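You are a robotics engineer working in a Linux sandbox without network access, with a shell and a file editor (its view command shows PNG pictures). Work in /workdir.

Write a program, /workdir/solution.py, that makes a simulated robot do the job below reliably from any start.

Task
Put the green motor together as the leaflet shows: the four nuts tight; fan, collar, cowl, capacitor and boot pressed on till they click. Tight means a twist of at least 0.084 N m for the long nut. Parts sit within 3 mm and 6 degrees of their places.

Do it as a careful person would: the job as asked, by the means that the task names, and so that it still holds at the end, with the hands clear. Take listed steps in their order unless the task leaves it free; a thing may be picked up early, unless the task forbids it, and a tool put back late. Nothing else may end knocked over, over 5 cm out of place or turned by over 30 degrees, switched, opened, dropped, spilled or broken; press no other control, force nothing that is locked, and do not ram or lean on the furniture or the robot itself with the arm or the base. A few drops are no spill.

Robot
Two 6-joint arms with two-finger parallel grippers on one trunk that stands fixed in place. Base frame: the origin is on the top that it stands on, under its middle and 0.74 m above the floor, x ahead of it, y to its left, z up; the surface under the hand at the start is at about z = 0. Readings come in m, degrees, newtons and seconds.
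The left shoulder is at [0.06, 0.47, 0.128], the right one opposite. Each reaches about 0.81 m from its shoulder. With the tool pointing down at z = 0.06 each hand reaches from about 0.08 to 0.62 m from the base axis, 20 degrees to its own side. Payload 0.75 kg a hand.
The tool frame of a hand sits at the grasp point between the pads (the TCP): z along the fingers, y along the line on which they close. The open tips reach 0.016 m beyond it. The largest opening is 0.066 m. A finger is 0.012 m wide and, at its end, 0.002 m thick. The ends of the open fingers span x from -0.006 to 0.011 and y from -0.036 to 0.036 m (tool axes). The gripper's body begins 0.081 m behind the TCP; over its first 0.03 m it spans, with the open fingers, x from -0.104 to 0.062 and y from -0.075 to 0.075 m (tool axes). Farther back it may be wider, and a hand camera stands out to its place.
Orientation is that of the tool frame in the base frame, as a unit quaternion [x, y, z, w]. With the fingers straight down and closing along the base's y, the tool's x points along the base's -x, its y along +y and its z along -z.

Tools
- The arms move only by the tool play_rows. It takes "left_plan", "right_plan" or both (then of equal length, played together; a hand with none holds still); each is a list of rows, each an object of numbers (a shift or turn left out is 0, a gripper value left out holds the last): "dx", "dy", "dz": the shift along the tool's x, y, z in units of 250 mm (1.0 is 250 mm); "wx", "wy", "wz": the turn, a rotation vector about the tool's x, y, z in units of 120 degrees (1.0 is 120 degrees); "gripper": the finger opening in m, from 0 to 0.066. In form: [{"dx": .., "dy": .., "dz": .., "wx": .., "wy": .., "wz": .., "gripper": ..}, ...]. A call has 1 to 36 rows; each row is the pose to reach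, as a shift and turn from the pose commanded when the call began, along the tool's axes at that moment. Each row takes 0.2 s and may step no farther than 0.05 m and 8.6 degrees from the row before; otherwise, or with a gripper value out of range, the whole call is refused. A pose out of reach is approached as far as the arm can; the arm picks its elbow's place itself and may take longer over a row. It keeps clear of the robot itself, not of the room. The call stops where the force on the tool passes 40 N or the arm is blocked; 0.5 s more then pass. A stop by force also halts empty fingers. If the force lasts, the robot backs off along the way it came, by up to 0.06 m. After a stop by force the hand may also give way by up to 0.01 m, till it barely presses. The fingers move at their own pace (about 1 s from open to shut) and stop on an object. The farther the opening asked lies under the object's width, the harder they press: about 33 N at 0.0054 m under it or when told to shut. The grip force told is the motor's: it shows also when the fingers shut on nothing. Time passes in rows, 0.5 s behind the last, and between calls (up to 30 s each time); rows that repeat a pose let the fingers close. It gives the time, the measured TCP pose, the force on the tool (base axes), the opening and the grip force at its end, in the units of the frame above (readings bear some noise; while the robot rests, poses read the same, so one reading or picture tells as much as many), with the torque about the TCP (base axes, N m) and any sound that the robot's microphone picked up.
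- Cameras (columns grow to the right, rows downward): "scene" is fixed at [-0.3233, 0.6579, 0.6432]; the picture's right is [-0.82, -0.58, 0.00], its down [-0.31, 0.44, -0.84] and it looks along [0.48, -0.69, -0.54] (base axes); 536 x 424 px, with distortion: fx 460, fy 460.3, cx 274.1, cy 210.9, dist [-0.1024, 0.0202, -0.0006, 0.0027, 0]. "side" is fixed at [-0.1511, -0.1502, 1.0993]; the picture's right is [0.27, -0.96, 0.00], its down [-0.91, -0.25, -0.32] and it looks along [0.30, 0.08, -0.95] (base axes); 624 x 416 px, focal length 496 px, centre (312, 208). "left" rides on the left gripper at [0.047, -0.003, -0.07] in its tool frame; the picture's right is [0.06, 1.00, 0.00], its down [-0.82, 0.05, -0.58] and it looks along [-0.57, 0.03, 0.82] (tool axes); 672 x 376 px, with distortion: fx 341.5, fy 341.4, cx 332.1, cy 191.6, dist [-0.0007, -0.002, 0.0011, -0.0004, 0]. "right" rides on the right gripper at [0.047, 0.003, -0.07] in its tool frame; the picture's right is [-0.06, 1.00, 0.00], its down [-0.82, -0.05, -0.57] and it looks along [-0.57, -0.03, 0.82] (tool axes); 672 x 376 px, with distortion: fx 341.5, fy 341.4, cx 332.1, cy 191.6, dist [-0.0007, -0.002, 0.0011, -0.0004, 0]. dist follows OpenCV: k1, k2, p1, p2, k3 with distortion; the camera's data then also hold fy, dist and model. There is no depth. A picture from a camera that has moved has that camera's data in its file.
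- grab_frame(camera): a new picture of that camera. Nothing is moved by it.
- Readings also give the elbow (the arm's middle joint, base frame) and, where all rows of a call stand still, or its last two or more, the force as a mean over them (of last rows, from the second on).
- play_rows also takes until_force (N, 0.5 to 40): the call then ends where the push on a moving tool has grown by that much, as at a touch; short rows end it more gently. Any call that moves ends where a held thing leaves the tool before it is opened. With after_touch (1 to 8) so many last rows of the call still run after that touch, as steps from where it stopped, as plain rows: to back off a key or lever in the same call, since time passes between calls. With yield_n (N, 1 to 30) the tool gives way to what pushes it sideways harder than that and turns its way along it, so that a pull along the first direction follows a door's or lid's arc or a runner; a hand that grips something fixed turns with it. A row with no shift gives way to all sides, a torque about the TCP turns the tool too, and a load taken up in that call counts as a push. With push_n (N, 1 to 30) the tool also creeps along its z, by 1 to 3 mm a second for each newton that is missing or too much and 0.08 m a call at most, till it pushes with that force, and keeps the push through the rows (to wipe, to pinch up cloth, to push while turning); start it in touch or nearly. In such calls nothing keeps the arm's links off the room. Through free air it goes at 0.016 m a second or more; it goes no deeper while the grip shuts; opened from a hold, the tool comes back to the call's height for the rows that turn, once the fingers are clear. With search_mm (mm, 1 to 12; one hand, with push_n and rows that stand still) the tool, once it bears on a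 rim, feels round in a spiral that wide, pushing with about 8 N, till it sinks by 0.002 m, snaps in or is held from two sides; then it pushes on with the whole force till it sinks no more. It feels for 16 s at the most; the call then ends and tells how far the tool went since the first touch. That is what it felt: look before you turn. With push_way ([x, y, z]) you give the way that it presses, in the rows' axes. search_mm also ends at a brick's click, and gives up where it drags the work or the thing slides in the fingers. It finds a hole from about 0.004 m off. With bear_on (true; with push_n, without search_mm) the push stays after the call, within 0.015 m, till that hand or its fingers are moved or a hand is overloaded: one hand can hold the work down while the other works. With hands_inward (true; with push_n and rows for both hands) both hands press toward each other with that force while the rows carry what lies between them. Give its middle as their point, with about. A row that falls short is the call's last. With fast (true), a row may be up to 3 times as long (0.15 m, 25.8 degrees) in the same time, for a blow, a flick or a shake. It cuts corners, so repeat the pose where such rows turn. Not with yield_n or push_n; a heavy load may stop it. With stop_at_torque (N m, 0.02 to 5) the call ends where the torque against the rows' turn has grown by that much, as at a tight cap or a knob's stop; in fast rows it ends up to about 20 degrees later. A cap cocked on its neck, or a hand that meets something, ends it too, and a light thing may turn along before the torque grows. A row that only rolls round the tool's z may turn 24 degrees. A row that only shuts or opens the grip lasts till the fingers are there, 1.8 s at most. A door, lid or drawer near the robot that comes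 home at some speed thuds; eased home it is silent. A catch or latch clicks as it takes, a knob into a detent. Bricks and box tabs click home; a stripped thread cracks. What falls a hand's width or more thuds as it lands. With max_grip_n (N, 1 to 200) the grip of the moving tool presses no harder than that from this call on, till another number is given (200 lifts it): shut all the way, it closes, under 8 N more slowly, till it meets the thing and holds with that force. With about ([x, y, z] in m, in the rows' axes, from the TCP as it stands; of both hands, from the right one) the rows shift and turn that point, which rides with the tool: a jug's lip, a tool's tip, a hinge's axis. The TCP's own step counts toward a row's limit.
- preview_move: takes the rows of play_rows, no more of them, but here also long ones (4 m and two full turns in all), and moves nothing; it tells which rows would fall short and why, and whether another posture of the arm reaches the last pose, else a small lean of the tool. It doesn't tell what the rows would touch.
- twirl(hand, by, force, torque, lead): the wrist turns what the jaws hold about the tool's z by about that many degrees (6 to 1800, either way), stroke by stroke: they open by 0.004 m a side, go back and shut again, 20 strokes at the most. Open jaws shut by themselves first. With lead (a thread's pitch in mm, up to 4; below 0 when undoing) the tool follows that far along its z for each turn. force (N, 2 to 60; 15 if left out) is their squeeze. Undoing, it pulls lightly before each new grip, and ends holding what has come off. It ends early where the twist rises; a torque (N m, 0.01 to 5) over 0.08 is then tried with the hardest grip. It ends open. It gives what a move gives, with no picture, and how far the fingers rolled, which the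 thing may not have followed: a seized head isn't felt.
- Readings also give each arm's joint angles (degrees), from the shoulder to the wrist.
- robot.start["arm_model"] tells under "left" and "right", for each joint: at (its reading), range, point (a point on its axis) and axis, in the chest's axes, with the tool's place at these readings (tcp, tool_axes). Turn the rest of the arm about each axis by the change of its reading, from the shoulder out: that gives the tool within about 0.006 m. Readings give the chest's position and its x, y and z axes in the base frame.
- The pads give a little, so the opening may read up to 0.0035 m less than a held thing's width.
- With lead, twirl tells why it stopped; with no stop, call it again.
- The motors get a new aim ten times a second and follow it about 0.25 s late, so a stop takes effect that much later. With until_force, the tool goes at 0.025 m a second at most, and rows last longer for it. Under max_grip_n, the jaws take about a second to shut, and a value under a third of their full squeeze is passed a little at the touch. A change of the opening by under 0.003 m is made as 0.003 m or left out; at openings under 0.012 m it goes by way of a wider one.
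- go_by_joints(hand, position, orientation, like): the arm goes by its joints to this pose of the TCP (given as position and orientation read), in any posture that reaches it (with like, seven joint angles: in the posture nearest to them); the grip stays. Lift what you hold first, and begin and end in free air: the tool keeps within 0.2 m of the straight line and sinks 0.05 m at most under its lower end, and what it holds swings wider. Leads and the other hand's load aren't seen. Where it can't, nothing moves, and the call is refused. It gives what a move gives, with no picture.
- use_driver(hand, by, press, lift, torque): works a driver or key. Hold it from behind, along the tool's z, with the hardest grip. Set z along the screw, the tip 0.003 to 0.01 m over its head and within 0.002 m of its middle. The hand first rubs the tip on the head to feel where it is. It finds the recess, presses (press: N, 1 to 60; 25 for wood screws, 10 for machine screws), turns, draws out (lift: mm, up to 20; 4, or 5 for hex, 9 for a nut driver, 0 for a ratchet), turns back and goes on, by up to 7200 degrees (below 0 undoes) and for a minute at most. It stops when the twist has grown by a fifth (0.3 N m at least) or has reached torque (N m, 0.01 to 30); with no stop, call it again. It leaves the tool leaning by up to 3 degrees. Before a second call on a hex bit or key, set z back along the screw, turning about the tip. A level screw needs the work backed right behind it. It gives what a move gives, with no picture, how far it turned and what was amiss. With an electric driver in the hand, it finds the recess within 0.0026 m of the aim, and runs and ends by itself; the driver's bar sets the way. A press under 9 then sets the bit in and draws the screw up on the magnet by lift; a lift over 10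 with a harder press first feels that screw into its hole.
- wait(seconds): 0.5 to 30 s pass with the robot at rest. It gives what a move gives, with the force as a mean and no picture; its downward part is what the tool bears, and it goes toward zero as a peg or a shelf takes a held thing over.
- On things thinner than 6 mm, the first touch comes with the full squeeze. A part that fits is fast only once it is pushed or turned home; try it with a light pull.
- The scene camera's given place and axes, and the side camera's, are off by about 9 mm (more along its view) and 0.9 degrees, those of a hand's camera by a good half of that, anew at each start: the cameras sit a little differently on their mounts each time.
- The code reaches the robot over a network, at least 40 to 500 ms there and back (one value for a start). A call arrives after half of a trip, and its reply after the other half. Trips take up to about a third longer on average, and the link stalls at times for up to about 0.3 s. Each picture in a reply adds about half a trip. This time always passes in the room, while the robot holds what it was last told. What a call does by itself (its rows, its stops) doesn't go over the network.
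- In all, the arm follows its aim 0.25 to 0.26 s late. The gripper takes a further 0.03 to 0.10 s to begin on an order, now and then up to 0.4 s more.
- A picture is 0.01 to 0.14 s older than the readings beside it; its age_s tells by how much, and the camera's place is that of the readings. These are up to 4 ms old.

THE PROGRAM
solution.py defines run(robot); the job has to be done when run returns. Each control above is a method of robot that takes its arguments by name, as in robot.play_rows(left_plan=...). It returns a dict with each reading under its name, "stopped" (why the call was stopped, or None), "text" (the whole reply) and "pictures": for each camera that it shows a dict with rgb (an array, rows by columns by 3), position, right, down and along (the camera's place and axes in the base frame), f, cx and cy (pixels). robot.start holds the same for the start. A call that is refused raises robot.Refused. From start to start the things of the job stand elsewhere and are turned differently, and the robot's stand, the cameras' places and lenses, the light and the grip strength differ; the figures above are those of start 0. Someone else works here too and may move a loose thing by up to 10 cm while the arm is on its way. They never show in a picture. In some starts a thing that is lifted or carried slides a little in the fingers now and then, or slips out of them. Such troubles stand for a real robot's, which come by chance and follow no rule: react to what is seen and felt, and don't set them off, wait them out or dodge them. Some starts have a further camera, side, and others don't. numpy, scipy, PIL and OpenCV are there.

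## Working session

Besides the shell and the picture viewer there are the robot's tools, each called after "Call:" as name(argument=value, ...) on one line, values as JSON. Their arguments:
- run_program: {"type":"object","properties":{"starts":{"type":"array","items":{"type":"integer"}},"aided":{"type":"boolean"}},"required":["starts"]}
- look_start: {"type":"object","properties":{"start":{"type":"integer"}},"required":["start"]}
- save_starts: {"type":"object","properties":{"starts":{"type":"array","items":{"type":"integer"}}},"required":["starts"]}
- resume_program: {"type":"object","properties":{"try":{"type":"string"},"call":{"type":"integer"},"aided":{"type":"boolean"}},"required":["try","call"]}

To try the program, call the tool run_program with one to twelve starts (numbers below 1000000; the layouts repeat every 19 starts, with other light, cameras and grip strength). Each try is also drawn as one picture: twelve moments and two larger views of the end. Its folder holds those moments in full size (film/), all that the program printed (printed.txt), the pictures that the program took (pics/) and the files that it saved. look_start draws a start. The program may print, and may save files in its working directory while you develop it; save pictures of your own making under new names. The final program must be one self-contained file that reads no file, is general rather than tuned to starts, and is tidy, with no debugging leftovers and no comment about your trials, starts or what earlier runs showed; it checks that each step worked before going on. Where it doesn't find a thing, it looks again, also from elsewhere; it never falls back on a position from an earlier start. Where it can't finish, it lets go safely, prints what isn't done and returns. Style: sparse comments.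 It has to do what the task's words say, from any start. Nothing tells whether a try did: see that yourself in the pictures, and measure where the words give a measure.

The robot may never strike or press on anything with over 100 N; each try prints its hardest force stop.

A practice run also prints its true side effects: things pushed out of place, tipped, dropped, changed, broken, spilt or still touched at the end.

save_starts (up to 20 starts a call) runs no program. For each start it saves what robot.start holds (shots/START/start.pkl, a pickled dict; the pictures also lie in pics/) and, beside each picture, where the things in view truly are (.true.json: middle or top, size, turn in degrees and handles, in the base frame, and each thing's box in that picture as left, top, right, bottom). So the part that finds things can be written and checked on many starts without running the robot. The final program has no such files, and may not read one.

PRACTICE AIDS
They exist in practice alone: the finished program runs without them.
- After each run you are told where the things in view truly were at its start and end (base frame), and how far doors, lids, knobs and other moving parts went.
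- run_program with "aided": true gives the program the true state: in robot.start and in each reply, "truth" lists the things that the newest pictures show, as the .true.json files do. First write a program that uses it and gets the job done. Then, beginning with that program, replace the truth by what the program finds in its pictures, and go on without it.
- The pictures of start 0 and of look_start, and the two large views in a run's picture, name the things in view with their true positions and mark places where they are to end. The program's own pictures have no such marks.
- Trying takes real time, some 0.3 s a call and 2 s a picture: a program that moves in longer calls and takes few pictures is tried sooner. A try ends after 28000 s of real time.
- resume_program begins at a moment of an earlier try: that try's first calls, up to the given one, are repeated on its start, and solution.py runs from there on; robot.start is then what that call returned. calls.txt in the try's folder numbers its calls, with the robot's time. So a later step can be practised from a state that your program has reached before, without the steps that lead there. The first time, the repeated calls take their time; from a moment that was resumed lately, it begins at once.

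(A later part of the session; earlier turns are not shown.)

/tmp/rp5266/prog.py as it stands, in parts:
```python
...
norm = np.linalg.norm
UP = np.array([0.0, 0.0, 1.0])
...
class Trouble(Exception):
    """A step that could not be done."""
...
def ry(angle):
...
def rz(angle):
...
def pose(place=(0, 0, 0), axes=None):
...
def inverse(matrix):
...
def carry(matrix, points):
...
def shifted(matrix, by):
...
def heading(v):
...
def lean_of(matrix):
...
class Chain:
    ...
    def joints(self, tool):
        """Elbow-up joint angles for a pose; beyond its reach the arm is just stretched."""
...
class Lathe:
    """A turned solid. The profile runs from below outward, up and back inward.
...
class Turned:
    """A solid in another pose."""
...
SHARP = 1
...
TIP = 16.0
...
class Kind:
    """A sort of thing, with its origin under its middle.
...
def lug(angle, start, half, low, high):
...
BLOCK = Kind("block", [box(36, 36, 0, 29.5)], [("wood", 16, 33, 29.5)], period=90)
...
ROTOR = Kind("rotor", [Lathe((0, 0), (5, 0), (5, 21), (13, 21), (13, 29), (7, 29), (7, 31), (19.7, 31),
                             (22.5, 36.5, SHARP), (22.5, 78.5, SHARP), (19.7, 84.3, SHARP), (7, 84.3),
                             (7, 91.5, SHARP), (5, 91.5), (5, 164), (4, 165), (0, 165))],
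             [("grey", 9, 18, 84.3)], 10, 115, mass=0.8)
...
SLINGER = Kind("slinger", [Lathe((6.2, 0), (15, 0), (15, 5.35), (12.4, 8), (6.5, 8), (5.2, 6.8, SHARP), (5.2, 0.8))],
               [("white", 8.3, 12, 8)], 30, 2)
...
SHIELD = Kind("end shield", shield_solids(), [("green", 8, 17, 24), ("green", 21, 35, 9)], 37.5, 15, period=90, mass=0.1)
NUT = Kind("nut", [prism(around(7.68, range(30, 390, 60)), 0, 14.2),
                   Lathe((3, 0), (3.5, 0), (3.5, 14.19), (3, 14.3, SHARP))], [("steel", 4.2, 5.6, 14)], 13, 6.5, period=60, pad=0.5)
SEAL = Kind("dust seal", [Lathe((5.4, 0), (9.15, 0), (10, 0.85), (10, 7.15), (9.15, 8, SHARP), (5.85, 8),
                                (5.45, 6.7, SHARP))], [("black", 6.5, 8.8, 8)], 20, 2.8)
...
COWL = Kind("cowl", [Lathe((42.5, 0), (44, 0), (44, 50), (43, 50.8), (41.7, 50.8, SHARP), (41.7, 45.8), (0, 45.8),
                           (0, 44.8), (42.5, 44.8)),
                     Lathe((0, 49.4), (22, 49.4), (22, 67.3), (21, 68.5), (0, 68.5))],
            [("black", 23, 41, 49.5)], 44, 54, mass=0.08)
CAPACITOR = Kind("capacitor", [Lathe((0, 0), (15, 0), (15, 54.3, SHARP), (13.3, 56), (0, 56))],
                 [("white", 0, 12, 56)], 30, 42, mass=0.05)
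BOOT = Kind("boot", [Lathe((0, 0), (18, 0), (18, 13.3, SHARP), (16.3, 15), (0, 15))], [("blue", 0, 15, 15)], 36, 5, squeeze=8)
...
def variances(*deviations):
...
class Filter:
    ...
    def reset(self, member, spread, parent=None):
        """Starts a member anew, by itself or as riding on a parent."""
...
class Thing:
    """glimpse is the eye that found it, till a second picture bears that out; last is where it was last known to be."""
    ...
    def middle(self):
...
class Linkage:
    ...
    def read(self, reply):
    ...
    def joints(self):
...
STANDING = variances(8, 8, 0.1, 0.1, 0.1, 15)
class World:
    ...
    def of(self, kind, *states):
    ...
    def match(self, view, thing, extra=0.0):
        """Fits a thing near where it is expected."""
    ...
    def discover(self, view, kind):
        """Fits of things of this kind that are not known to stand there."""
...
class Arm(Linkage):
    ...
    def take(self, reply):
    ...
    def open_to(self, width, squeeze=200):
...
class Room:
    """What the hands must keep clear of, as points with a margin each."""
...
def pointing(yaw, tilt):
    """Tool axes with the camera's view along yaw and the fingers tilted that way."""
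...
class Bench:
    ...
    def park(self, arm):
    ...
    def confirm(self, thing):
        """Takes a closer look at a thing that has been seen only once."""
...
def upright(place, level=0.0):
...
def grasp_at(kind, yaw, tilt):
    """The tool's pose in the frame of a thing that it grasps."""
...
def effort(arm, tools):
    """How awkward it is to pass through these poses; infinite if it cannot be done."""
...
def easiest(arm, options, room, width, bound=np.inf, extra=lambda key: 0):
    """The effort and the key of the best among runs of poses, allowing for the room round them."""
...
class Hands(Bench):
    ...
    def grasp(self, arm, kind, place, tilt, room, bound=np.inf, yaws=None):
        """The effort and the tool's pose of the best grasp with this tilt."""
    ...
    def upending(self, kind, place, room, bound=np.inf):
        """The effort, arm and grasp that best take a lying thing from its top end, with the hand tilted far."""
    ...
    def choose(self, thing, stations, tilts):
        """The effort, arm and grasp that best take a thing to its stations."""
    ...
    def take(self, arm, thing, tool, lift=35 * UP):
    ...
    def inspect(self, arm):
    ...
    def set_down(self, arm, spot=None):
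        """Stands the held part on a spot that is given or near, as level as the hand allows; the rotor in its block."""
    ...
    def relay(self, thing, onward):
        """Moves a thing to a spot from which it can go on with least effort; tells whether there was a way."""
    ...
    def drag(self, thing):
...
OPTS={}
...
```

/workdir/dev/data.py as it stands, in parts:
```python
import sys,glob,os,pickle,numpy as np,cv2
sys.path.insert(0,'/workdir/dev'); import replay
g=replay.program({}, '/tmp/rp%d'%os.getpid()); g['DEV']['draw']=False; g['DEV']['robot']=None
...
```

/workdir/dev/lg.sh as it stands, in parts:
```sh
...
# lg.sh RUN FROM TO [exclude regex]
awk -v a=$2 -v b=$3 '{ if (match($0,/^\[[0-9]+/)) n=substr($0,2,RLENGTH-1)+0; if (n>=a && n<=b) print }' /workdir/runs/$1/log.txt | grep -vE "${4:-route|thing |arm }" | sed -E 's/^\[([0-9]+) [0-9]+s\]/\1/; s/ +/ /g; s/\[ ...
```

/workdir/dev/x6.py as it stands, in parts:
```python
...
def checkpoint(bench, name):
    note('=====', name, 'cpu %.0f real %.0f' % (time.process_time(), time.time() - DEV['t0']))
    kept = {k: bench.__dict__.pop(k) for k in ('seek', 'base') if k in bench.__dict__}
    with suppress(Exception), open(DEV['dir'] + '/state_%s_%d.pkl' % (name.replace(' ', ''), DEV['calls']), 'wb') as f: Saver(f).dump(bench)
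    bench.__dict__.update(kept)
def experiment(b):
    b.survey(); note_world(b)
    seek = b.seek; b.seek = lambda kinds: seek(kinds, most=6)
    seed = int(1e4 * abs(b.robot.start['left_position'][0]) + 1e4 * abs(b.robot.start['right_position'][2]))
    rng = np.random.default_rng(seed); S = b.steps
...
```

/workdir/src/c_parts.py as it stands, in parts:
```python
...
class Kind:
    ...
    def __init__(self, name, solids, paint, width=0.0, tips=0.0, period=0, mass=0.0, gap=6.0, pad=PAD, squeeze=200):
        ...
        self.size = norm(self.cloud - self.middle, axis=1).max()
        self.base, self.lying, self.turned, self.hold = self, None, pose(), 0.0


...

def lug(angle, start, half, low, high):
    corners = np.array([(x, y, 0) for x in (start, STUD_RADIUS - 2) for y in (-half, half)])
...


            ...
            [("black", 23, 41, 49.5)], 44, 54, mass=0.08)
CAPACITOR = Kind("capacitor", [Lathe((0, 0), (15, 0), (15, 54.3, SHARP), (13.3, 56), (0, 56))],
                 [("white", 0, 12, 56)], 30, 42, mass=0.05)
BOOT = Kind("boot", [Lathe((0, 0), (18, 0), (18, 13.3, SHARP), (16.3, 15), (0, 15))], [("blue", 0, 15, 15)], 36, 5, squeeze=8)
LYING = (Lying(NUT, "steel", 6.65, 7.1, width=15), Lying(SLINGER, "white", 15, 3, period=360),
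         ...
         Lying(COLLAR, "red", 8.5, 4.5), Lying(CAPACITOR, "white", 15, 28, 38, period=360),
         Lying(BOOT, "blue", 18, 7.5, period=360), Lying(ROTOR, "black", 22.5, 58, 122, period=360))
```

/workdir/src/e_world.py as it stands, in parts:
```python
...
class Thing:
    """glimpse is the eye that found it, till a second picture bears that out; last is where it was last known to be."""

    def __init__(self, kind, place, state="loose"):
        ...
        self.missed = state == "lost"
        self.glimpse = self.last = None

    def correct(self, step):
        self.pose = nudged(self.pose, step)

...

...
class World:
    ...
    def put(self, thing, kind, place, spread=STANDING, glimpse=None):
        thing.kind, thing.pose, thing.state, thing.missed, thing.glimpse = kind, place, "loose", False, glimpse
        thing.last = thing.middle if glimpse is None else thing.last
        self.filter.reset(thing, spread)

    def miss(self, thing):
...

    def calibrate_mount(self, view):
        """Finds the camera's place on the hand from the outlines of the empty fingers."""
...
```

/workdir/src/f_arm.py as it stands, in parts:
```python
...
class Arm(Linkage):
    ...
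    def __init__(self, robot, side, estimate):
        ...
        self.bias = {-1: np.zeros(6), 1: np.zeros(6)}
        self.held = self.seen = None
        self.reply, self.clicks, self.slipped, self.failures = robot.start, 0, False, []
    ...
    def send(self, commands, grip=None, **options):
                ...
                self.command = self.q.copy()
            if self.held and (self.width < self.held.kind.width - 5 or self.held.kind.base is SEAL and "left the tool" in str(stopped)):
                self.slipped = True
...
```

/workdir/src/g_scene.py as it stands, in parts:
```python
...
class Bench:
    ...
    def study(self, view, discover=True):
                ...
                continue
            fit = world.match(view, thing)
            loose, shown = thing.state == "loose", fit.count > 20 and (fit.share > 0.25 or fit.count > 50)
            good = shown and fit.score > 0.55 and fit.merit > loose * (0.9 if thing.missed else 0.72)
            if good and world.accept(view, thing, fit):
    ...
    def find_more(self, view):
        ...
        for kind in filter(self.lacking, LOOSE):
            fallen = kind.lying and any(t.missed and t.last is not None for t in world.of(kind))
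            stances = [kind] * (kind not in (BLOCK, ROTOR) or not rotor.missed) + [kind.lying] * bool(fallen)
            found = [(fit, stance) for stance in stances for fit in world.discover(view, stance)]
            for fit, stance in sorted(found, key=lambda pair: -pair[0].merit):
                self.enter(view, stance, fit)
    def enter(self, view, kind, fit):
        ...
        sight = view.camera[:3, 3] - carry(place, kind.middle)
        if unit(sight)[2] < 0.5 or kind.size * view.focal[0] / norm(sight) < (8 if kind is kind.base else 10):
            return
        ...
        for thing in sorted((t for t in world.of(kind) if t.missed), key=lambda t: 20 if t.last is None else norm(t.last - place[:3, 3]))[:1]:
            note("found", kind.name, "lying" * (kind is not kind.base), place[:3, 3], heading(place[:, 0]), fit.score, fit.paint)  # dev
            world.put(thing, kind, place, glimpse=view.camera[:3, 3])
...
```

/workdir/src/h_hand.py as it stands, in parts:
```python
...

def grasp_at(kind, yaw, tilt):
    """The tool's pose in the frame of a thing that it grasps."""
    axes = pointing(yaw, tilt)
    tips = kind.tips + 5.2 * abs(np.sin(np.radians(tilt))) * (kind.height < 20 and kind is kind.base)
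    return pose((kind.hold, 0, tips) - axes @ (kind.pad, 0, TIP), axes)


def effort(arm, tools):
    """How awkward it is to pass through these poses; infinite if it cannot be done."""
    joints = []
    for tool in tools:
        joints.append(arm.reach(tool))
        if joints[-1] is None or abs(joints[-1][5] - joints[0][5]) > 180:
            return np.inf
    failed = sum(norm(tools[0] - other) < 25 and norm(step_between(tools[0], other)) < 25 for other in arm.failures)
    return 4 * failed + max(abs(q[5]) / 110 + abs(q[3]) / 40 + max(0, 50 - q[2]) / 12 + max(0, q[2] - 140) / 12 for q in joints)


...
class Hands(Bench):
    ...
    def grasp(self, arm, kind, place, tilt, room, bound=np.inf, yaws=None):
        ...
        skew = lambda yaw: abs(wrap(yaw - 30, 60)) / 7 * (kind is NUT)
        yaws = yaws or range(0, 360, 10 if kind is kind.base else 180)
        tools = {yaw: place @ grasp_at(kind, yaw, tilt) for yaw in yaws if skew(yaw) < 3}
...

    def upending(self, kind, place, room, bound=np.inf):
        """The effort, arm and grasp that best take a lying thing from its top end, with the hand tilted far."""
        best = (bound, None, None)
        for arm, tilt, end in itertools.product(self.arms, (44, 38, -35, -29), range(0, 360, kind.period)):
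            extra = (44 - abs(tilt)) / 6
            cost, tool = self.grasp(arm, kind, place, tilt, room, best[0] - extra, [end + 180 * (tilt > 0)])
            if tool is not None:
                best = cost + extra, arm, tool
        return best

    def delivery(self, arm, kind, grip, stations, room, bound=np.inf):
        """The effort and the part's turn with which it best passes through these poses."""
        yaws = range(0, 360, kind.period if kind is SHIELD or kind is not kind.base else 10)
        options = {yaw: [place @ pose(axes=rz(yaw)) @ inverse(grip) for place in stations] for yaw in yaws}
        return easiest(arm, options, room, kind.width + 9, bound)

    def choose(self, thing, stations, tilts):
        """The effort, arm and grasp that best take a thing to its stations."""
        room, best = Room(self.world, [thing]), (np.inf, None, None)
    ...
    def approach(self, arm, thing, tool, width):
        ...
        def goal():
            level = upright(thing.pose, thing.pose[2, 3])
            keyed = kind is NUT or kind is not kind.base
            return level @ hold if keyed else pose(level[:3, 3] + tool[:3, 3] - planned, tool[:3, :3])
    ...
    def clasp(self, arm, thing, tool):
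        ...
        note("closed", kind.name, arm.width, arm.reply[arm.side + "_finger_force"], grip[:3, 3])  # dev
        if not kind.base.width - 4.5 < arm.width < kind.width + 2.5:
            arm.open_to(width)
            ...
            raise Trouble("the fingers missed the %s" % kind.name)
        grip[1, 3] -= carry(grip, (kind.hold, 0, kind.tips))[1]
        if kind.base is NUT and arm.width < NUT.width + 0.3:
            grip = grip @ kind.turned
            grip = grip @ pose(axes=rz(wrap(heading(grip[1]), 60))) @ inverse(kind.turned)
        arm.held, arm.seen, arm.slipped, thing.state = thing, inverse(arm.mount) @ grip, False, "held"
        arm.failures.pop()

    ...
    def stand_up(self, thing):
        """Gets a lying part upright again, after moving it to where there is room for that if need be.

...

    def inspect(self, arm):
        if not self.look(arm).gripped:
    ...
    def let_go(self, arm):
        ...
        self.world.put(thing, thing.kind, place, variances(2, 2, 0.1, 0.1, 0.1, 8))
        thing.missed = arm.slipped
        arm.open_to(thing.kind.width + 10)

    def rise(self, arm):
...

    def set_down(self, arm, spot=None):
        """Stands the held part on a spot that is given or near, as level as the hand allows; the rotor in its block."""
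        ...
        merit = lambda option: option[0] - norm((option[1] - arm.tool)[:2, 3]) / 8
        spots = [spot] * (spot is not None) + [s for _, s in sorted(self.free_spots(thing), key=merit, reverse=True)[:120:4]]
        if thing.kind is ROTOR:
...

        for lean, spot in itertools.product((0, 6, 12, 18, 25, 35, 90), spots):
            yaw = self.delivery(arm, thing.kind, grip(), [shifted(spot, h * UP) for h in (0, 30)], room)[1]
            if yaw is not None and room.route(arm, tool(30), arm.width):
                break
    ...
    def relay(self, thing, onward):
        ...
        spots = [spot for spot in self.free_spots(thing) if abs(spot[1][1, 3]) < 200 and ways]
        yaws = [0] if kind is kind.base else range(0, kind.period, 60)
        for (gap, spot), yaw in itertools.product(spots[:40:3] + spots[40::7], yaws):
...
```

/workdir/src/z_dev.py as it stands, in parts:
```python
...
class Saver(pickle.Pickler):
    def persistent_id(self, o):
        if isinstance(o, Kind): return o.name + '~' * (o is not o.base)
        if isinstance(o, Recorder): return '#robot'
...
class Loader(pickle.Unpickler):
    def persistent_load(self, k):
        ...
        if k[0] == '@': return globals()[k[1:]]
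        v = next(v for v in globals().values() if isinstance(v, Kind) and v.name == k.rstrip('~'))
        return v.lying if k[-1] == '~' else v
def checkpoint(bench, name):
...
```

View /workdir/v/a.png

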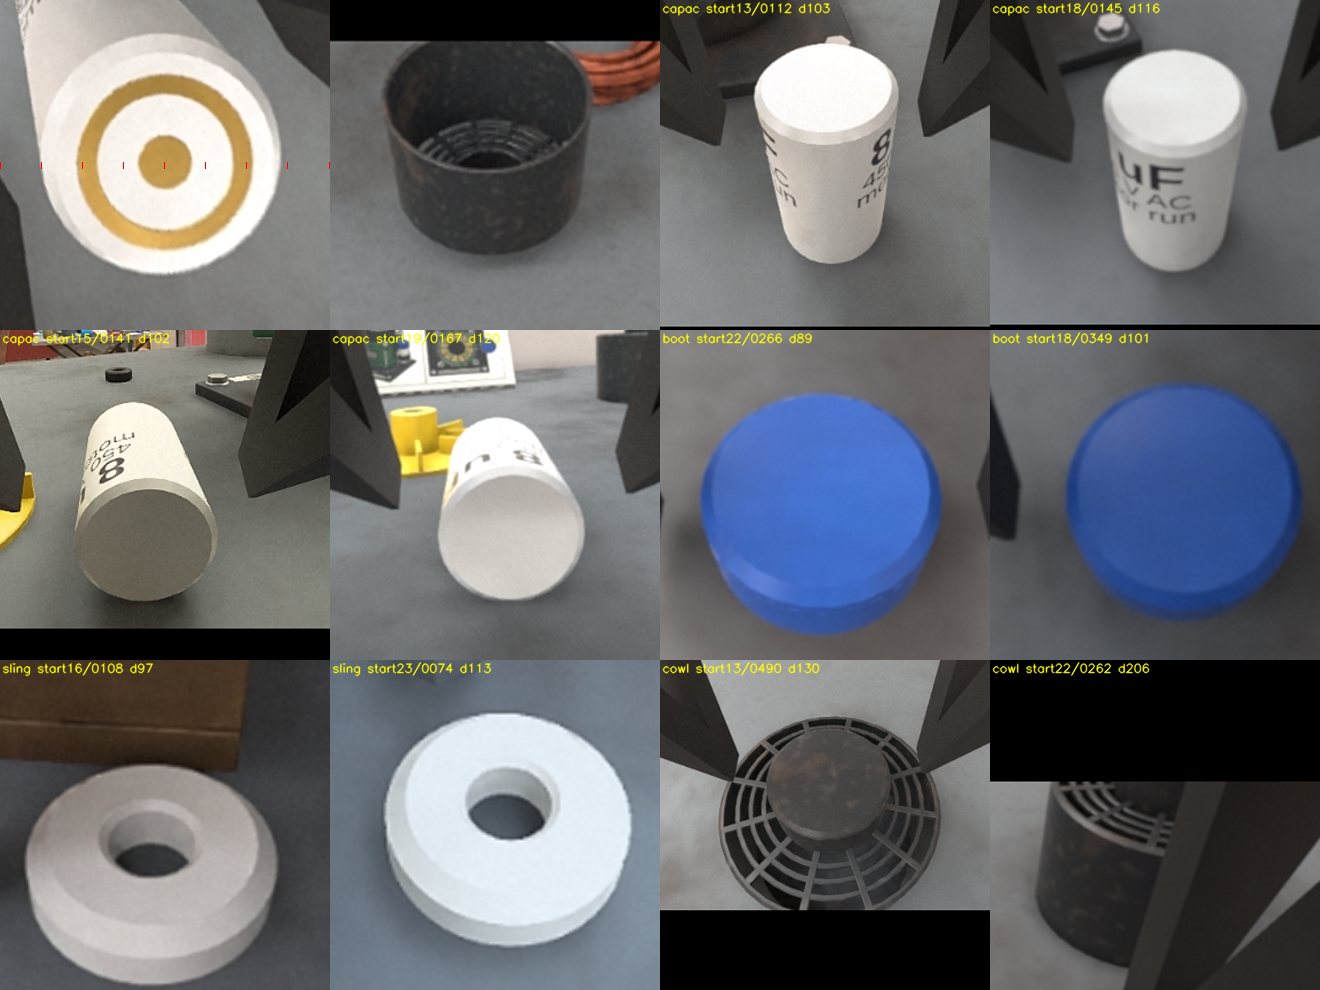

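```bash
cd /workdir; cat > /tmp/e3.py <<'E'
import sys; sys.path.insert(0,'/workdir/dev'); from ed import *
between('c_parts','        self.base, self.lying, self.turned, self.hold = self','def lug(','''        self.base, self.turned, self.on_side, self.hold, self.wall = self, pose(), False, 0.0, 0.0
        self.lying = self.inverted = self.twin = None


class Stance(Kind):
    """A part that is not upright. turned is its own frame in this one; twin is what it may be mistaken for."""

    def __init__(self, base, turned, paint, width, tips, period):
        super().__init__(base.name, [Turned(solid, turned) for solid in base.solids], [paint], width or base.width, tips,
                         period, base.mass, squeeze=base.squeeze)
        self.base, self.turned = base, turned


class Lying(Stance):
    """A part on its side, with its top toward x. centre and hold are heights on the upright part."""

    def __init__(self, base, colour, level, centre, hold=None, width=None, period=180):
        super().__init__(base, pose((-centre, 0, level), ry(90)), (colour, 0, 0.5 * min(level, centre), 2 * level), width,
                         level - 1 - level / 8, period)
        base.lying, self.on_side, self.hold = self, True, (hold or centre) - centre
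        self.twin = self if period == 360 else None


class Inverted(Stance):
    """A part on its head. One that is too wide for the fingers is taken by its wall."""

    def __init__(self, base, paint, tips, wall=0.0):
        super().__init__(base, pose(base.height * UP, ry(180)), paint, 3.0 * bool(wall), tips, 0)
        base.inverted, base.twin, self.twin, self.wall = self, self, base, wall


''')
sub('c_parts','''CAPACITOR = Kind("capacitor", [Lathe((0, 0), (15, 0), (15, 54.3, SHARP), (13.3, 56), (0, 56))],''','''CAPACITOR = Kind("capacitor", [Lathe((0, 0), (3.2, 0, SHARP), (8.2, 0, SHARP), (10.6, 0, SHARP), (13.3, 0), (15, 1.7, SHARP),
                                     (15, 54.3, SHARP), (13.3, 56), (0, 56))],''')
sub('c_parts','''BOOT = Kind("boot", [Lathe((0, 0), (18, 0), (18, 13.3, SHARP), (16.3, 15), (0, 15))], [("blue", 0, 15, 15)], 36, 5, squeeze=8)''',
'''BOOT = Kind("boot", [Lathe((15.6, 0, SHARP), (18, 0), (18, 13.3, SHARP), (16.3, 15), (0, 15), (0, 11.2), (15.6, 11.2))],
            [("blue", 0, 15, 15)], 36, 5, squeeze=8)''')
sub('c_parts','''         Lying(BOOT, "blue", 18, 7.5, period=360), Lying(ROTOR, "black", 22.5, 58, 122, period=360))
''','''         Lying(BOOT, "blue", 18, 7.5, period=360), Lying(COWL, "black", 44, 25, 57, period=360),
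         Lying(ROTOR, "black", 22.5, 58, 122, period=360))
INVERTED = (Inverted(SLINGER, ("white", 8.3, 12, 8), 2), Inverted(CAPACITOR, ("white", 4.5, 7, 56), 42),
            Inverted(BOOT, ("blue", 0, 15, 15), 5), Inverted(COWL, ("black", 23, 41, 68.5), 58, 43))
''')
sub('e_world','''    """glimpse is the eye that found it, till a second picture bears that out; last is where it was last known to be."""''',
'''    """A thing on the bench.

    glimpse is the eye that found it, till a second picture bears that out; last is where it was last known to be.
    Once it has fallen, sure sums up how much speaks for its being this way round.
    """''')
sub('e_world','''        self.glimpse = self.last = None
''','''        self.glimpse = self.last = None
        self.fallen, self.sure = False, 0.0
''')
sub('e_world','''    def calibrate_mount(self, view):''','''    def either_way(self, view, thing):
        """Books a fallen part the other way round once the pictures suit that better."""
        kind, ways = thing.kind, []
        about = pose((2 * kind.middle[0], 0, 0), rz(180)) if kind.on_side else pose()
        for thing.kind, thing.pose in ((kind, thing.pose), (kind.twin, thing.pose @ about)):
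            ways.append((thing.kind, thing.pose, self.match(view, thing, variances(1.5, 1.5, 0.1, 0.1, 0.1, 2))))
        counts, scores = np.array([(fit.count, fit.score) for *_, fit in ways]).T
        if counts.min() > 30 and scores.max() > 0.6:
            thing.sure += counts * (scores - 0.5) @ (1, -1) / counts.max()
        note("either way", kind.name, type(kind).__name__, counts, scores, thing.sure)  # dev
        turned = bool(thing.sure < -0.03)
        thing.kind, thing.pose, _ = ways[turned]
        if turned:
            thing.sure = -thing.sure
            self.filter.reset(thing, STANDING)

    def calibrate_mount(self, view):''')
sub('e_world','''        thing.last = thing.middle if glimpse is None else thing.last
''','''        thing.last = thing.middle if glimpse is None else thing.last
        thing.fallen, thing.sure = thing.fallen or kind is not kind.base, 0.0
''')
sub('g_scene','''            fit = world.match(view, thing)
            loose, shown = thing.state == "loose", fit.count > 20 and (fit.share > 0.25 or fit.count > 50)
''','''            loose = thing.state == "loose"
            if loose and thing.fallen and kind.twin and size > 22:
                world.either_way(view, thing)
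            fit = world.match(view, thing)
            shown = fit.count > 20 and (fit.share > 0.25 or fit.count > 50)
''')
sub('g_scene','''            fallen = kind.lying and any(t.missed and t.last is not None for t in world.of(kind))
            stances = [kind] * (kind not in (BLOCK, ROTOR) or not rotor.missed) + [kind.lying] * bool(fallen)
            found = [(fit, stance) for stance in stances for fit in world.discover(view, stance)]
''','''            gone = [t for t in world.of(kind) if t.missed and t.last is not None]
            stances = ([kind] * (kind not in (BLOCK, ROTOR) or not rotor.missed) + [kind.lying] * bool(gone)
                       + [kind.inverted] * any(t.fallen for t in gone))
            found = [(fit, stance) for stance in filter(None, stances) for fit in world.discover(view, stance)]
''')
sub('g_scene','(8 if kind is kind.base else 10)','(10 if kind.on_side else 8)')
sub('g_scene','"lying" * (kind is not kind.base)','type(kind).__name__')
# hand
between('h_hand','def grasp_at(','def effort(','''def grasp_at(kind, yaw, tilt):
    """The tool's pose in the frame of a thing that it grasps."""
    axes, sine = pointing(yaw, tilt), np.sin(np.radians(tilt))
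    flat = kind.height < 20 and not kind.on_side
    tips = rz(yaw) @ ((10 if kind.wall else 4 * flat) * sine, kind.wall, kind.tips + 5.2 * abs(sine) * flat)
    return pose(tips + (kind.hold, 0, 0) - axes @ (kind.pad, 0, TIP), axes)


def righted(kind, grip):
    """The stance that lies a quarter turn nearer to upright, and a held part's pose as such."""
    grip = grip @ pose(axes=rz(180 * (kind.period == 180 and grip[2, 0] > 0))) @ kind.turned
    if kind.on_side:
        return kind.base, grip
    return kind.base.lying, grip @ pose(axes=rz(heading(grip[2]))) @ inverse(kind.base.lying.turned)


''')
sub('h_hand','yaws = yaws or range(0, 360, 10 if kind is kind.base else 180)','yaws = yaws or range(0, 360, 180 if kind.on_side else 10)')
between('h_hand','    def upending(','    def choose(','''    def upending(self, kind, place, room, bound=np.inf):
        """The effort, arm and grasp that best take a fallen thing with the hand tilted far, a lying one from its top end."""
        best = (bound, None, None)
        for arm, tilt in itertools.product(self.arms, (44, 38, -35, -29) if kind.on_side else (44, -35)):
            extra = (44 - abs(tilt)) / 6
            yaws = kind.on_side and range(180 * (tilt > 0), 180 * (tilt > 0) + 360, kind.period)
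            cost, tool = self.grasp(arm, kind, place, tilt, room, best[0] - extra, yaws)
            if tool is not None:
                best = cost + extra, arm, tool
        return best

    def delivery(self, arm, kind, grip, stations, room, bound=np.inf, keyed=True):
        """The effort and the part's turn with which it best passes through these poses."""
        yaws = range(0, 360, kind.period if keyed and (kind is SHIELD or kind.on_side) else 10)
        options = {yaw: [place @ pose(axes=rz(yaw)) @ inverse(grip) for place in stations] for yaw in yaws}
        return easiest(arm, options, room, kind.width + 9, bound)

''')
sub('h_hand','keyed = kind is NUT or kind is not kind.base','keyed = kind is NUT or kind.on_side')
sub('h_hand','''        if not kind.base.width - 4.5 < arm.width < kind.width + 2.5:''','''        if not min(kind.width, kind.base.width) - 4.5 < arm.width < kind.width + 2.5 + 3 * bool(kind.wall):''')
sub('h_hand','''        grip[1, 3] -= carry(grip, (kind.hold, 0, kind.tips))[1]
''','''        grip[1, 3] -= carry(grip, (kind.hold, 0, kind.tips))[1] + kind.wall
''')
sub('h_hand','''        arm.held, arm.seen, arm.slipped, thing.state = thing, inverse(arm.mount) @ grip, False, "held"
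''','''        arm.held, arm.seen, arm.gauge, arm.slipped, thing.state = thing, inverse(arm.mount) @ grip, kind.width, False, "held"
''')
between('h_hand','        """Gets a lying part upright again','    def inspect(','''        """Turns a fallen part a quarter toward upright, after moving it to where there is room for that if need be.

        The rotor is lifted by its shaft till it hangs, and stays in the hand.
        """
        kind = thing.kind
        _, arm, tool = self.upending(kind, thing.pose, Room(self.world, [thing]))
        if arm is None:
            if not self.relay(thing, lambda spot, room, bound: self.upending(kind, spot, room, bound)[0]):
                self.drag(thing)
            return
        note("stand up", kind.name, type(kind).__name__, arm.side, _, 180 - lean_of(tool), arm.chain.joints(tool))  # dev
        self.take(arm, thing, tool, thing.pose[:3, :3] @ (-60, 0, 160) if kind.base is ROTOR else 35 * UP)
        thing.kind, grip = righted(kind, arm.grip)
        arm.seen = inverse(arm.mount) @ grip
        if kind.base is not ROTOR:
            self.set_down(arm)

''')
sub('h_hand','''        thing.missed = arm.slipped
        arm.open_to(thing.kind.width + 10)
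''','''        thing.missed, thing.fallen = arm.slipped, thing.fallen or arm.slipped
        arm.open_to(arm.gauge + 10)
''')
sub('h_hand','''        for lean, spot in itertools.product((0, 6, 12, 18, 25, 35, 90), spots):
            yaw = self.delivery(arm, thing.kind, grip(), [shifted(spot, h * UP) for h in (0, 30)], room)[1]
''','''        for lean, spot in itertools.product((0, 6, 12, 18, 25, 35, 90), spots):
            yaw = self.delivery(arm, thing.kind, grip(), [shifted(spot, h * UP) for h in (0, 30)], room, keyed=spot is given)[1]
''')
sub('h_hand','def set_down(self, arm, spot=None):','def set_down(self, arm, given=None):')
sub('h_hand','spots = [spot] * (spot is not None) +','spots = [given] * (given is not None) +')
sub('h_hand','yaws = [0] if kind is kind.base else range(0, kind.period, 60)','yaws = range(0, kind.period, 60) if kind.on_side else [0]')
sub('f_arm','''            if self.held and (self.width < self.held.kind.width - 5 or self.held.kind.base is SEAL and "left the tool" in str(stopped)):''',
'''            barely = self.held and (self.held.kind.base is SEAL or self.gauge < 6)
            if self.held and self.width < self.gauge - 5 or barely and "left the tool" in str(stopped):''')
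sub('f_arm','self.held = self.seen = None','self.held = self.seen = self.gauge = None')
sub('z_dev',"return o.name + '~' * (o is not o.base)","return o.name + '~' * o.on_side + '^' * isinstance(o, Inverted)")
sub('z_dev',"v.name == k.rstrip('~'))","v.name == k.rstrip('~^'))")
sub('z_dev',"return v.lying if k[-1] == '~' else v","return v.lying if k[-1] == '~' else v.inverted if k[-1] == '^' else v")
E
python /tmp/e3.py && cat > /tmp/t4.py <<'E'
import sys,time; sys.path.insert(0,'/workdir/dev')
from data import *
idx=pickle.load(open('data/index.pkl','rb'))
import collections
R=collections.defaultdict(list)
for name in sys.argv[1:]:
  for want in (0,90,180):
    L=[(dist,f,at) for f,z,held,lack,parts in idx for n,at,tilt,foot,dist in parts if n==name and abs(tilt-want)<5 and at[2]<40 and KN[name].size*341/dist>18]
    for dist,f,at in L[::max(1,len(L)//45)]:
        b,v,tr=load(f); w=b.world; K=KN[name]; t=w.of(K)[0]
        if t.state!='loose' or norm(t.middle-at)>10 or t.kind.on_side!=(want==90): continue
        k0=t.kind; t.sure=10.0; w.either_way(v,t); R[name,want].append((round(k0.size*341/dist),round(t.sure-10,2)))
    print(name,want,sorted(R[name,want]))
E
OMP_NUM_THREADS=1 timeout 550 python /tmp/t4.py slinger capacitor boot cowl | sed 's/np.float64//g; s/[()]//g; s/, /:/g' | cut -c1-700
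```

```text
slinger 0 [19:0.19:19:0.2:19:0.25:19:0.27:19:0.29:19:0.31:20:0.0:20:0.0:20:0.04:20:0.15:21:0.15:21:0.16:21:0.19:22:0.0:22:0.18:22:0.22:22:0.23:22:0.25:22:0.3:23:0.0:23:0.0:23:0.21:23:0.25:25:0.0:25:0.17:35:0.22:38:0.22:40:0.21:43:0.21:43:0.22:44:0.2:44:0.22:47:0.24:47:0.24:48:0.32:50:0.03:54:0.23]
slinger 90 []
slinger 180 [18:-0.09:18:-0.03:29:-0.23:29:-0.22:29:0.0:36:-0.2:38:-0.21:39:-0.18:41:-0.16:41:-0.08:44:-0.34:44:-0.19:44:-0.15:50:-0.19:51:-0.23:51:-0.15:60:-0.22]
capacitor 0 [20:0.0:22:0.0:23:0.21:23:0.23:24:0.04:26:0.0:29:0.0:29:0.2:30:0.0:30:0.0:30:0.19:30:0.19:32:0.21:32:0.21:33:0.2:34:0.2:37:0.21:70:0.19:70:0.2:71:0.2:73:0.19:73:0.21:74:0.2:79:0.16:84:0.19:86:0.2:86:0.22:88:0.2:88:0.2:88:0.2]
capacitor 90 [41:0.13:42:0.16:45:0.06:45:0.07:47:0.16:52:0.07:59:-0.2:66:0.2:69:0.2:70:0.19:73:0.2:73:0.2:75:0.2:76:-0.15:77:0.15:77:0.2:80:0.2:81:0.2:82:0.2:84:0.2:86:0.21:88:0.22:89:0.21:90:-0.2:92:-0.17:92:0.21:95:0.21:101:0.21:103:0.21:103:0.22:106:-0.24:109:0.0:125:0.21]
capacitor 180 [25:0.0:26:-0.22:29:-0.18:32:-0.2:33:-0.19:34:-0.19:36:-0.23:37:-0.18:38:-0.2:38:-0.15:41:-0.19:61:0.0:65:-0.01:65:-0.0:67:0.0:73:-0.2:76:-0.19:77:-0.18:87:-0.2:102:-0.2]
boot 0 [18:0.11:19:-0.08:19:-0.05:19:0.0:20:0.0:20:0.25:21:0.06:21:0.08:22:-0.05:22:0.07:23:-0.05:29:0.2:30:0.18:32:0.14:34:0.16:37:0.34:38:0.3:39:0.24:41:0.38:42:0.14:43:0.2:46:0.0:46:0.34:47:-0.16:49:0.25:50:0.04:51:0.03:52:-0.18:53:0.03:54:-0.03:55:0.5:57:-0.11:57:0.07:57:0.1:62:-0.08:64:-0.05:66:0.12:67:0.16:69:0.21:73:0.29]
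boot 90 []
boot 180 []
cowl 0 [22:0.23:23:0.0:29:0.29:30:0.38:31:0.49:32:0.45:32:0.5:33:0.52:35:0.54:36:0.0:37:0.0:38:0.0:40:0.4:40:0.44:44:0.48:46:0.42:60:0.45:64:0.31:66:0.5:69:0.45:72:0.48:81:0.28:86:0.51:92:0.34:112:0.28:113:0.24:124:0.35:148:0.0:151:0.22:172:0.35]
cowl 90 []
cowl 180 []
```

```bash
cd /workdir; cat > dev/x7.py <<'E'
exec(open('/workdir/dev/x6.py').read().split('def experiment')[0])
def _quarter(b, thing, how):
    kind = thing.kind
    for k in range(3):
        _, arm, tool = b.upending(kind, thing.pose, Room(b.world, [thing]))
        if arm: break
        if not b.relay(thing, lambda spot, room, bound: b.upending(kind, spot, room, bound)[0]): raise Trouble('no way to upend')
    b.take(arm, thing, tool)
    thing.kind, grip = how(arm.grip); arm.seen = inverse(arm.mount) @ grip
    b.set_down(arm)
def _invert(b, thing):
    K = thing.kind; L = K.lying; I = K.inverted
    _quarter(b, thing, lambda g: (L, g @ pose(axes=rz(heading(g[2]))) @ inverse(L.turned)))
    _truth(b, K, 'LAID'); checkpoint(b, 'laid ' + K.name)
    if thing.missed: b.seek([K])
    if thing.kind is I: return
    if thing.kind is not L or thing.missed: raise Trouble('not laid')
    M = copy.copy(L); M.twin = None; centre = -L.turned[0, 3]
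    M.hold = {COWL: 4, CAPACITOR: 18}.get(K, centre) - centre
    if K is COWL: M.wall, M.width, M.tips = 43, 3, 44
    thing.kind = M
    up = b.upending
    def upending(kind, place, room, bound=np.inf):
        best = (bound, None, None)
        for arm, tilt in itertools.product(b.arms, (44, 38, -35)):
            cost, tool = b.grasp(arm, kind, place, tilt, room, best[0], [180 * (tilt < 0)])
            if tool is not None: best = cost + (44 - abs(tilt)) / 6, arm, tool
        return best
    b.upending = upending
    try: _quarter(b, thing, lambda g: (I, g @ L.turned @ inverse(I.turned)))
    finally:
        del b.upending
        if thing.kind is M: thing.kind = L
def experiment(b):
    if not b.cup: b.survey(); note_world(b)
    seek = b.seek; b.seek = lambda kinds: seek(kinds, most=5)
    seed = int(1e4 * abs(b.robot.start['left_position'][0]) + 1e4 * abs(b.robot.start['right_position'][2]))
    rng = np.random.default_rng(seed); S = b.steps
    r = Thing(ROTOR, shifted(b.housing.pose, 14 * UP)); base = b.base; b.base = lambda step: r if step.guide == 'shaft' else base(step)
    order = [S[i] for i in np.roll([12, 1, 14, 13], seed % 3)]
    for step in order:
        if time.time() - DEV['t0'] > float(OPTS.get('limit', 1500)): break
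        kind = step.kind; checkpoint(b, kind.name)
        if kind is BOOT: step.guide = 'cup'
        thing = b.world.of(kind)[0]
        try:
            if thing.glimpse is not None: b.confirm(thing)
            _invert(b, thing)
        except b.troubles as t:
            note('TROUBLE inverting', t, '' if isinstance(t, Trouble) else traceback.format_exc())
            with suppress(*b.troubles): b.recover(step)
        _truth(b, kind, 'FELL'); checkpoint(b, 'fell ' + kind.name)
        b.world.put(thing, kind, upright(thing.pose)); thing.missed = thing.fallen = True
        arm = _regain(b, step, rng)
        note('RESULT', kind.name, bool(arm))
        if arm:
            with suppress(*b.troubles): b.set_down(arm)
        else: thing.state, thing.missed = ('fixed' if not thing.missed else 'covered'), False
        _truth(b, kind, 'ENDED')
    for arm in b.arms:
        with suppress(*b.troubles): b.park(arm)
E
python - <<'E'
s=open('/workdir/dev/x7.py').read()
s=s.replace("exec(open('/workdir/dev/x6.py').read().split('def experiment')[0])\n",open('/workdir/dev/x6.py').read().split('def experiment')[0].replace("('seek', 'base')","('seek', 'base', 'upending')"))
open('/workdir/dev/x7.py','w').write(s)
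E
cat dev/fake.py | head -70
```

```text
"""fake.py START...: runs the sources on a kinematic stand-in with perfect sight, to test planning and control flow."""
import sys,pickle,glob,json,time
sys.path.insert(0,'/workdir/dev')
from replay import program
import numpy as np
LEAF={}
def world(g,st):
    K={'cleaned rotor':'ROTOR','white grease slinger':'SLINGER','sealed motor bearing':'BEARING','green end shield':'SHIELD','black dust seal':'SEAL','brass spacer':'SPACER','long nut':'NUT','yellow cooling fan':'FAN','red fan collar':'COLLAR','black fan cowl':'COWL','white motor capacitor':'CAPACITOR','blue capacitor boot':'BOOT'}
    out=[];leaf=None
    for f in glob.glob(f'/workdir/shots/{st}/pics/*.true.json'):
        for t in json.load(open(f))['things']:
            if 'leaflet' in t['name']: leaf=t
            if t['name'] in K and not any(k is g[K[t['name']]] and abs(p[0,3]-1000*t['centre'][0])+abs(p[1,3]-1000*t['centre'][1])<2 for k,p in out):
                out.append((g[K[t['name']]],g['pose']([1000*t['centre'][0],1000*t['centre'][1],1000*t['foot_top_z'][0]],g['rz'](t['yaw']+90))))
    return out,leaf
class Fake:
    class Refused(Exception): pass
    def __init__(s,g,st):
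        s.g=g; s.start=pickle.load(open(f'/workdir/shots/{st}/start.pkl','rb')); s.d={k:v for k,v in s.start.items() if k!='pictures'}
        s.ch={n:g['Chain'](1000*np.array(s.start['chest position'])+(60,470*w,0),n=='left') for n,w in (('left',1),('right',-1))}
        s.q={n:np.delete(np.array(s.start[n+'_joint angles'],float),2) for n in s.ch}; s.c={n:s.q[n].copy() for n in s.ch}; s.t=0; s.rng=np.random.default_rng(st); s.bench=None
    def move(s,n,c):
        g=s.g; s.c[n]=c; m=s.ch[n].moments(c); rest=c+g['SAG']*m; play=(g['PLAY']+g['PLAY_UNDER_LOAD']*abs(m))*(1+0.15*s.rng.normal(size=6))
        s.q[n]=np.clip(s.q[n],rest-play,rest+play)
    def reply(s,dt):
        s.t+=dt; d=s.d; d['clock']=s.t; d['stopped']=None; d['text']=''
        for n in s.ch: d[n+'_position']=(s.ch[n].tool(s.q[n])[:3,3]/1000).round(4).tolist(); d[n+'_joint angles']=np.insert(s.q[n],2,0).round(1).tolist()
        return dict(d)
    def play_rows(s,**kw):
        g=s.g
        for n in s.ch:
            rows=kw.get(n+'_plan')
            if rows:
                assert 1<=len(rows)<=36; T=s.ch[n].tool(s.c[n]); last=T
                for r in rows:
                    P=g['nudged'](T,np.array([r[k] for k in ('dx','dy','dz','wx','wy','wz')])*np.repeat([250,120],3)); e=g['step_between'](last,P); last=P
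                    assert np.linalg.norm(e[:3])<50 and np.linalg.norm(e[3:])<8.6 or np.abs(e[:5]).max()<1e-4 and abs(e[5])<24,('row too long',e)
                    s.move(n,s.ch[n].joints(P))
                    if 'gripper' in r:
                        w=1000*r['gripper']; tip=g['carry'](s.ch[n].tool(s.q[n]),(0,0,16))
                        for t in s.bench.world.things:
                            if t.kind.width and (t.state=='held' or t.state in('loose','placed') and np.linalg.norm(g['carry'](t.pose,(t.kind.hold,0,t.kind.tips))-tip)<7): w=max(w,t.kind.width-0.7)
                        s.d[n+'_grip_width']=w/1000
                dt=0.5+0.2*len(rows); side=n
        d=s.reply(dt); d[side+'_torque']=[0,0,0.2]; d[side+'_contact_force']=[0,0,0]; rows=kw[side+'_plan']; d['heard']='snap' if len(rows)==6 and np.allclose([rows[-1][k] for k in ('dx','dy','dz')],[rows[-2][k] for k in ('dx','dy','dz')]) else None
        if 'stop_at_torque' in kw:
            s.n=getattr(s,'n',0)+1
            if s.n%3==0: d['stopped']='torque'; s.c[side]=s.q[side].copy()
        return d
    def preview_move(s,**kw):
        n=list(kw)[0][:-5]; g=s.g; r=kw[n+'_plan'][-1]; P=g['nudged'](s.ch[n].tool(s.c[n]),np.array([r[k] for k in ('dx','dy','dz','wx','wy','wz')])*np.repeat([250,120],3))
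        R=lambda p: np.linalg.norm((p-s.ch[n].shoulder)[:2])
        return {'text':'fall short' if R(P[:3,3])<120 or R(g['carry'](P,(0,0,-200)))<165 else 'ok'}
    def go_by_joints(s,hand,position,orientation):
        s.move(hand,s.ch[hand].joints(s.g['pose'](1000*np.array(position),s.g['Rotation'].from_quat(orientation).as_matrix()))); return s.reply(0.8)
    def twirl(s,hand,**kw):
        d=s.reply(20); d['stopped']='tight'; return d
    def wait(s,seconds): return s.reply(seconds)
def attempt(st,opts={}):
    g=program(opts,f'/tmp/fake{st}'); R=Fake(g,st); things,leaf=world(g,st); pose,rz=g['pose'],g['rz']; Job=g['Job']
    class Sight:
        gripped=True
        def __init__(s,b): s.fits={t:type('F',(),dict(score=0.9,paint=1,merit=1.1)) for t in b.world.things}
    def survey(b):
        R.bench=b; W=b.world
        for a in b.arms:
            a.mount=pose((47,0,-70),np.array([[0,1,0],[-0.82,0,-0.57],[-0.57,0,0.82]]).T); a.mount[:3,:3]=g['Rotation'].from_matrix(a.mount[:3,:3]).as_matrix(); a.sync()
            a.follow(a.paced(np.linspace(a.joints,a.chain.joints(b.station(a,35,230,280)),30)),66)
        def put(k,p): W.put(W.of(k,'lost')[0],k,p)
        for k,p in things: put(k,p)
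```

```bash
cd /workdir; sed -n 70,100p dev/fake.py; export OMP_NUM_THREADS=1 OPENBLAS_NUM_THREADS=1; timeout 500 python dev/fake.py 0 5 2>&1 | tail -8 | cut -c1-250
```

```text
        for k,p in things: put(k,p)
        r=W.of(g['ROTOR'])[0].pose[:3,3]; put(g['BLOCK'],pose(r*[1,1,0])); b.housing=W.add(g['HOUSING'],pose(r*[1,1,0]+(-40,-175,0)),'fixed')
        b.cup=W.add(g['CUP'],b.housing.pose@pose((0,-73,0)),'fixed')
        if leaf: W.add(g['LEAFLET'],pose((1000*leaf['centre'][0],1000*leaf['centre'][1],0),rz(leaf['yaw']+90))@pose((-97,0,0)),'fixed')
        for t in W.things:
            if t.state=='lost':
                sp=[p for gap,p in b.free_spots(t) if p[0,3]<20 and (60<p[1,3]<300 if t.kind.name in('nut','bearing','slinger') else -300<p[1,3]<-60)]; put(t.kind,sp[R.rng.integers(len(sp))])
        b.lens={a.side:g['View'](R.start['pictures'][a.side]) for a in b.arms}
    Job.survey=survey; Job.look=lambda b,arm,**kw: Sight(b); g['checkpoint']=lambda b,n: g['note']('=====',n)
    if 'patch' in opts: exec(open('/workdir/dev/'+opts['patch']).read(),dict(g=g,R=R,np=np))
    t0=time.time(); g['run'](R); L=open(f'/tmp/fake{st}/log.txt').read().splitlines()
    print(st,'calls',g['DEV']['calls'],'sim %.0f cpu %.0f'%(R.t,time.time()-t0),' '.join('%s:%s%.0f/%.1f'%(l.split(' plan ')[1].split()[0][:4],'L' if ' left ' in l else 'R',float(l.split('tilt ')[1].split()[0]),float(l.replace('right','left').split(' left ')[1].split()[0])) if ' plan ' in l else l.split('] ')[1][:44*('TROUB' in l)+5].upper() for l in L if ' plan ' in l or '] relay' in l or '] drag' in l or 'TROUBLE' in l),flush=True)
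if __name__=='__main__':
    for st in [a for a in sys.argv[1:] if '=' not in a]: attempt(int(st),dict(a.split('=') for a in sys.argv[1:] if '=' in a))
The motor is put together.
0 calls 714 sim 578 cpu 27 roto:L10/0.4 slin:L10/3.8 bear:L20/5.9 end:L0/2.8 nut:L0/3.9 nut:L0/4.9 RELAY nut:L0/3.7 RELAY nut:R0/3.7 dust:R30/5.7 spac:R10/3.0 fan:R20/2.8 coll:R20/6.4 cowl:R0/0.5 capa:R10/1.0 boot:R0/3.6
The motor is put together.
5 calls 396 sim 580 cpu 27 roto:L10/0.4 slin:L30/5.4 bear:L0/3.6 end:L0/2.5 nut:L0/3.7 nut:L0/4.0 nut:L0/3.8 nut:L0/5.0 dust:R28/8.8 spac:R28/10.0 fan:R20/2.9 coll:R0/3.1 cowl:R0/0.7 capa:R10/1.3 boot:R0/2.9
```

```bash
cd /workdir; export OMP_NUM_THREADS=1 OPENBLAS_NUM_THREADS=1; cat > dev/p7.py <<'E'
R.grab_frame=lambda camera: {}
def seek(b,kinds,**k):
    for t in b.world.things: t.missed=False
g['Job'].seek=seek
E
timeout 500 python dev/fake.py 5 3 exp=x7.py patch=p7.py 2>&1 | tail -8 | cut -c1-250; grep -h "=====\|stand up\|set down\|TROUBLE\|RESULT\|relay\|Error\|closed" /tmp/fake5/log.txt | cut -c1-170
```

```text
5 calls 138 sim 163 cpu 33 RELAY capa:R10/0.5 RELAY cowl:R0/0.4 TROUBLE NO FREE WAY FOR THE RIGHT HAND  cowl:R0/0.7 TROUBLE NO FREE WAY FOR THE RIGHT HAND  cowl:R0/0.7 TROUBLE NO FREE WAY FOR THE RIGHT HAND  cowl:R0/0.9 TROUBLE NO FREE WAY FOR THE RI
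3 calls 301 sim 60 cpu 38 TROUBLE INVERTING NO FREE WAY FOR THE RIGHT HAND  cowl:R10/0.5 TROUBLE NO FREE WAY FOR THE RIGHT HAND  cowl:R0/0.9 TROUBLE NO FREE WAY FOR THE RIGHT HAND  cowl:R0/1.0 TROUBLE NO FREE WAY FOR THE RIGHT HAND  cowl:R0/1.2 TROUB
[4 6s] ===== capacitor
[9 12s] closed capacitor 29.3 0.0 [-20.55  -0.19  50.99]
[10 14s] set down 0 [ 270. -210.] 55.14 [ 57.91  46.25  73.97 -10.83 113.93 168.56]
[16 27s] ===== laid capacitor
[16 27s] relay 1.49 right 0.0 [330. -30.]
[20 37s] closed capacitor 29.3 0.0 [-6.42 -0.03 27.9 ]
[21 39s] set down 0 [330. -30.] 0.04 [58.45 37.11 73.12  0.02 69.81 -1.51]
[30 53s] closed capacitor 29.3 0.0 [ 3.18  0.13 31.93]
[31 54s] set down 0 [315. -45.] 51.97 [41.56 51.2  58.55 44.42 98.34 56.73]
[37 65s] ===== fell capacitor
[43 74s] closed capacitor 29.3 0.0 [ 9.92 -0.17 56.31]
[44 76s] RESULT capacitor True
[44 76s] set down 0 [315. -45.] 9.81 [58.99 26.14 86.84  0.2  57.21 -1.12]
[50 81s] ===== cowl
[56 88s] closed cowl 43.3 0.0 [-27.83  -0.09  58.23]
[58 90s] set down 0 [ 225. -330.] 54.6 [ 54.63  25.43 107.05 -12.71 100.86 168.46]
[64 102s] ===== laid cowl
[75 102s] relay 2.47 right 20.0 [ 300. -150.]
[80 114s] closed cowl 0.0 0.0 [-35.14 -43.    48.46]
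[81 116s] set down 0 [ 300. -150.] 20.15 [59.41 24.71 91.08 -0.23 84.35 -0.61]
[90 131s] closed cowl 0.0 0.0 [ 18.09 -42.95  60.  ]
[91 133s] set down 0 [ 300. -165.] 52.04 [ 43.21  48.94  58.76  28.76 116.21  35.52]
[97 143s] ===== fell cowl
[97 143s] TROUBLE no free way for the right hand 
[97 143s] TROUBLE no free way for the right hand 
[97 143s] TROUBLE no free way for the right hand 
[97 143s] TROUBLE no free way for the right hand 
[97 143s] RESULT cowl False
[98 143s] ===== slinger
[104 153s] closed slinger 0.0 0.1 [ 9.42 -0.11 17.94]
[105 153s] TROUBLE inverting the fingers missed the slinger 
[108 156s] ===== fell slinger
[113 156s] TROUBLE no free way for the right hand 
[119 158s] TROUBLE no free way for the right hand 
[124 158s] TROUBLE no free way for the right hand 
[129 158s] TROUBLE no free way for the right hand 
[129 158s] RESULT slinger False
[130 158s] ===== boot
[132 163s] TROUBLE inverting no free way for the right hand 
[133 163s] ===== fell boot
[134 163s] TROUBLE no free way for the right hand 
[135 163s] TROUBLE no free way for the right hand 
[136 163s] TROUBLE no free way for the right hand 
[137 163s] TROUBLE no free way for the right hand 
[137 163s] RESULT boot False
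```

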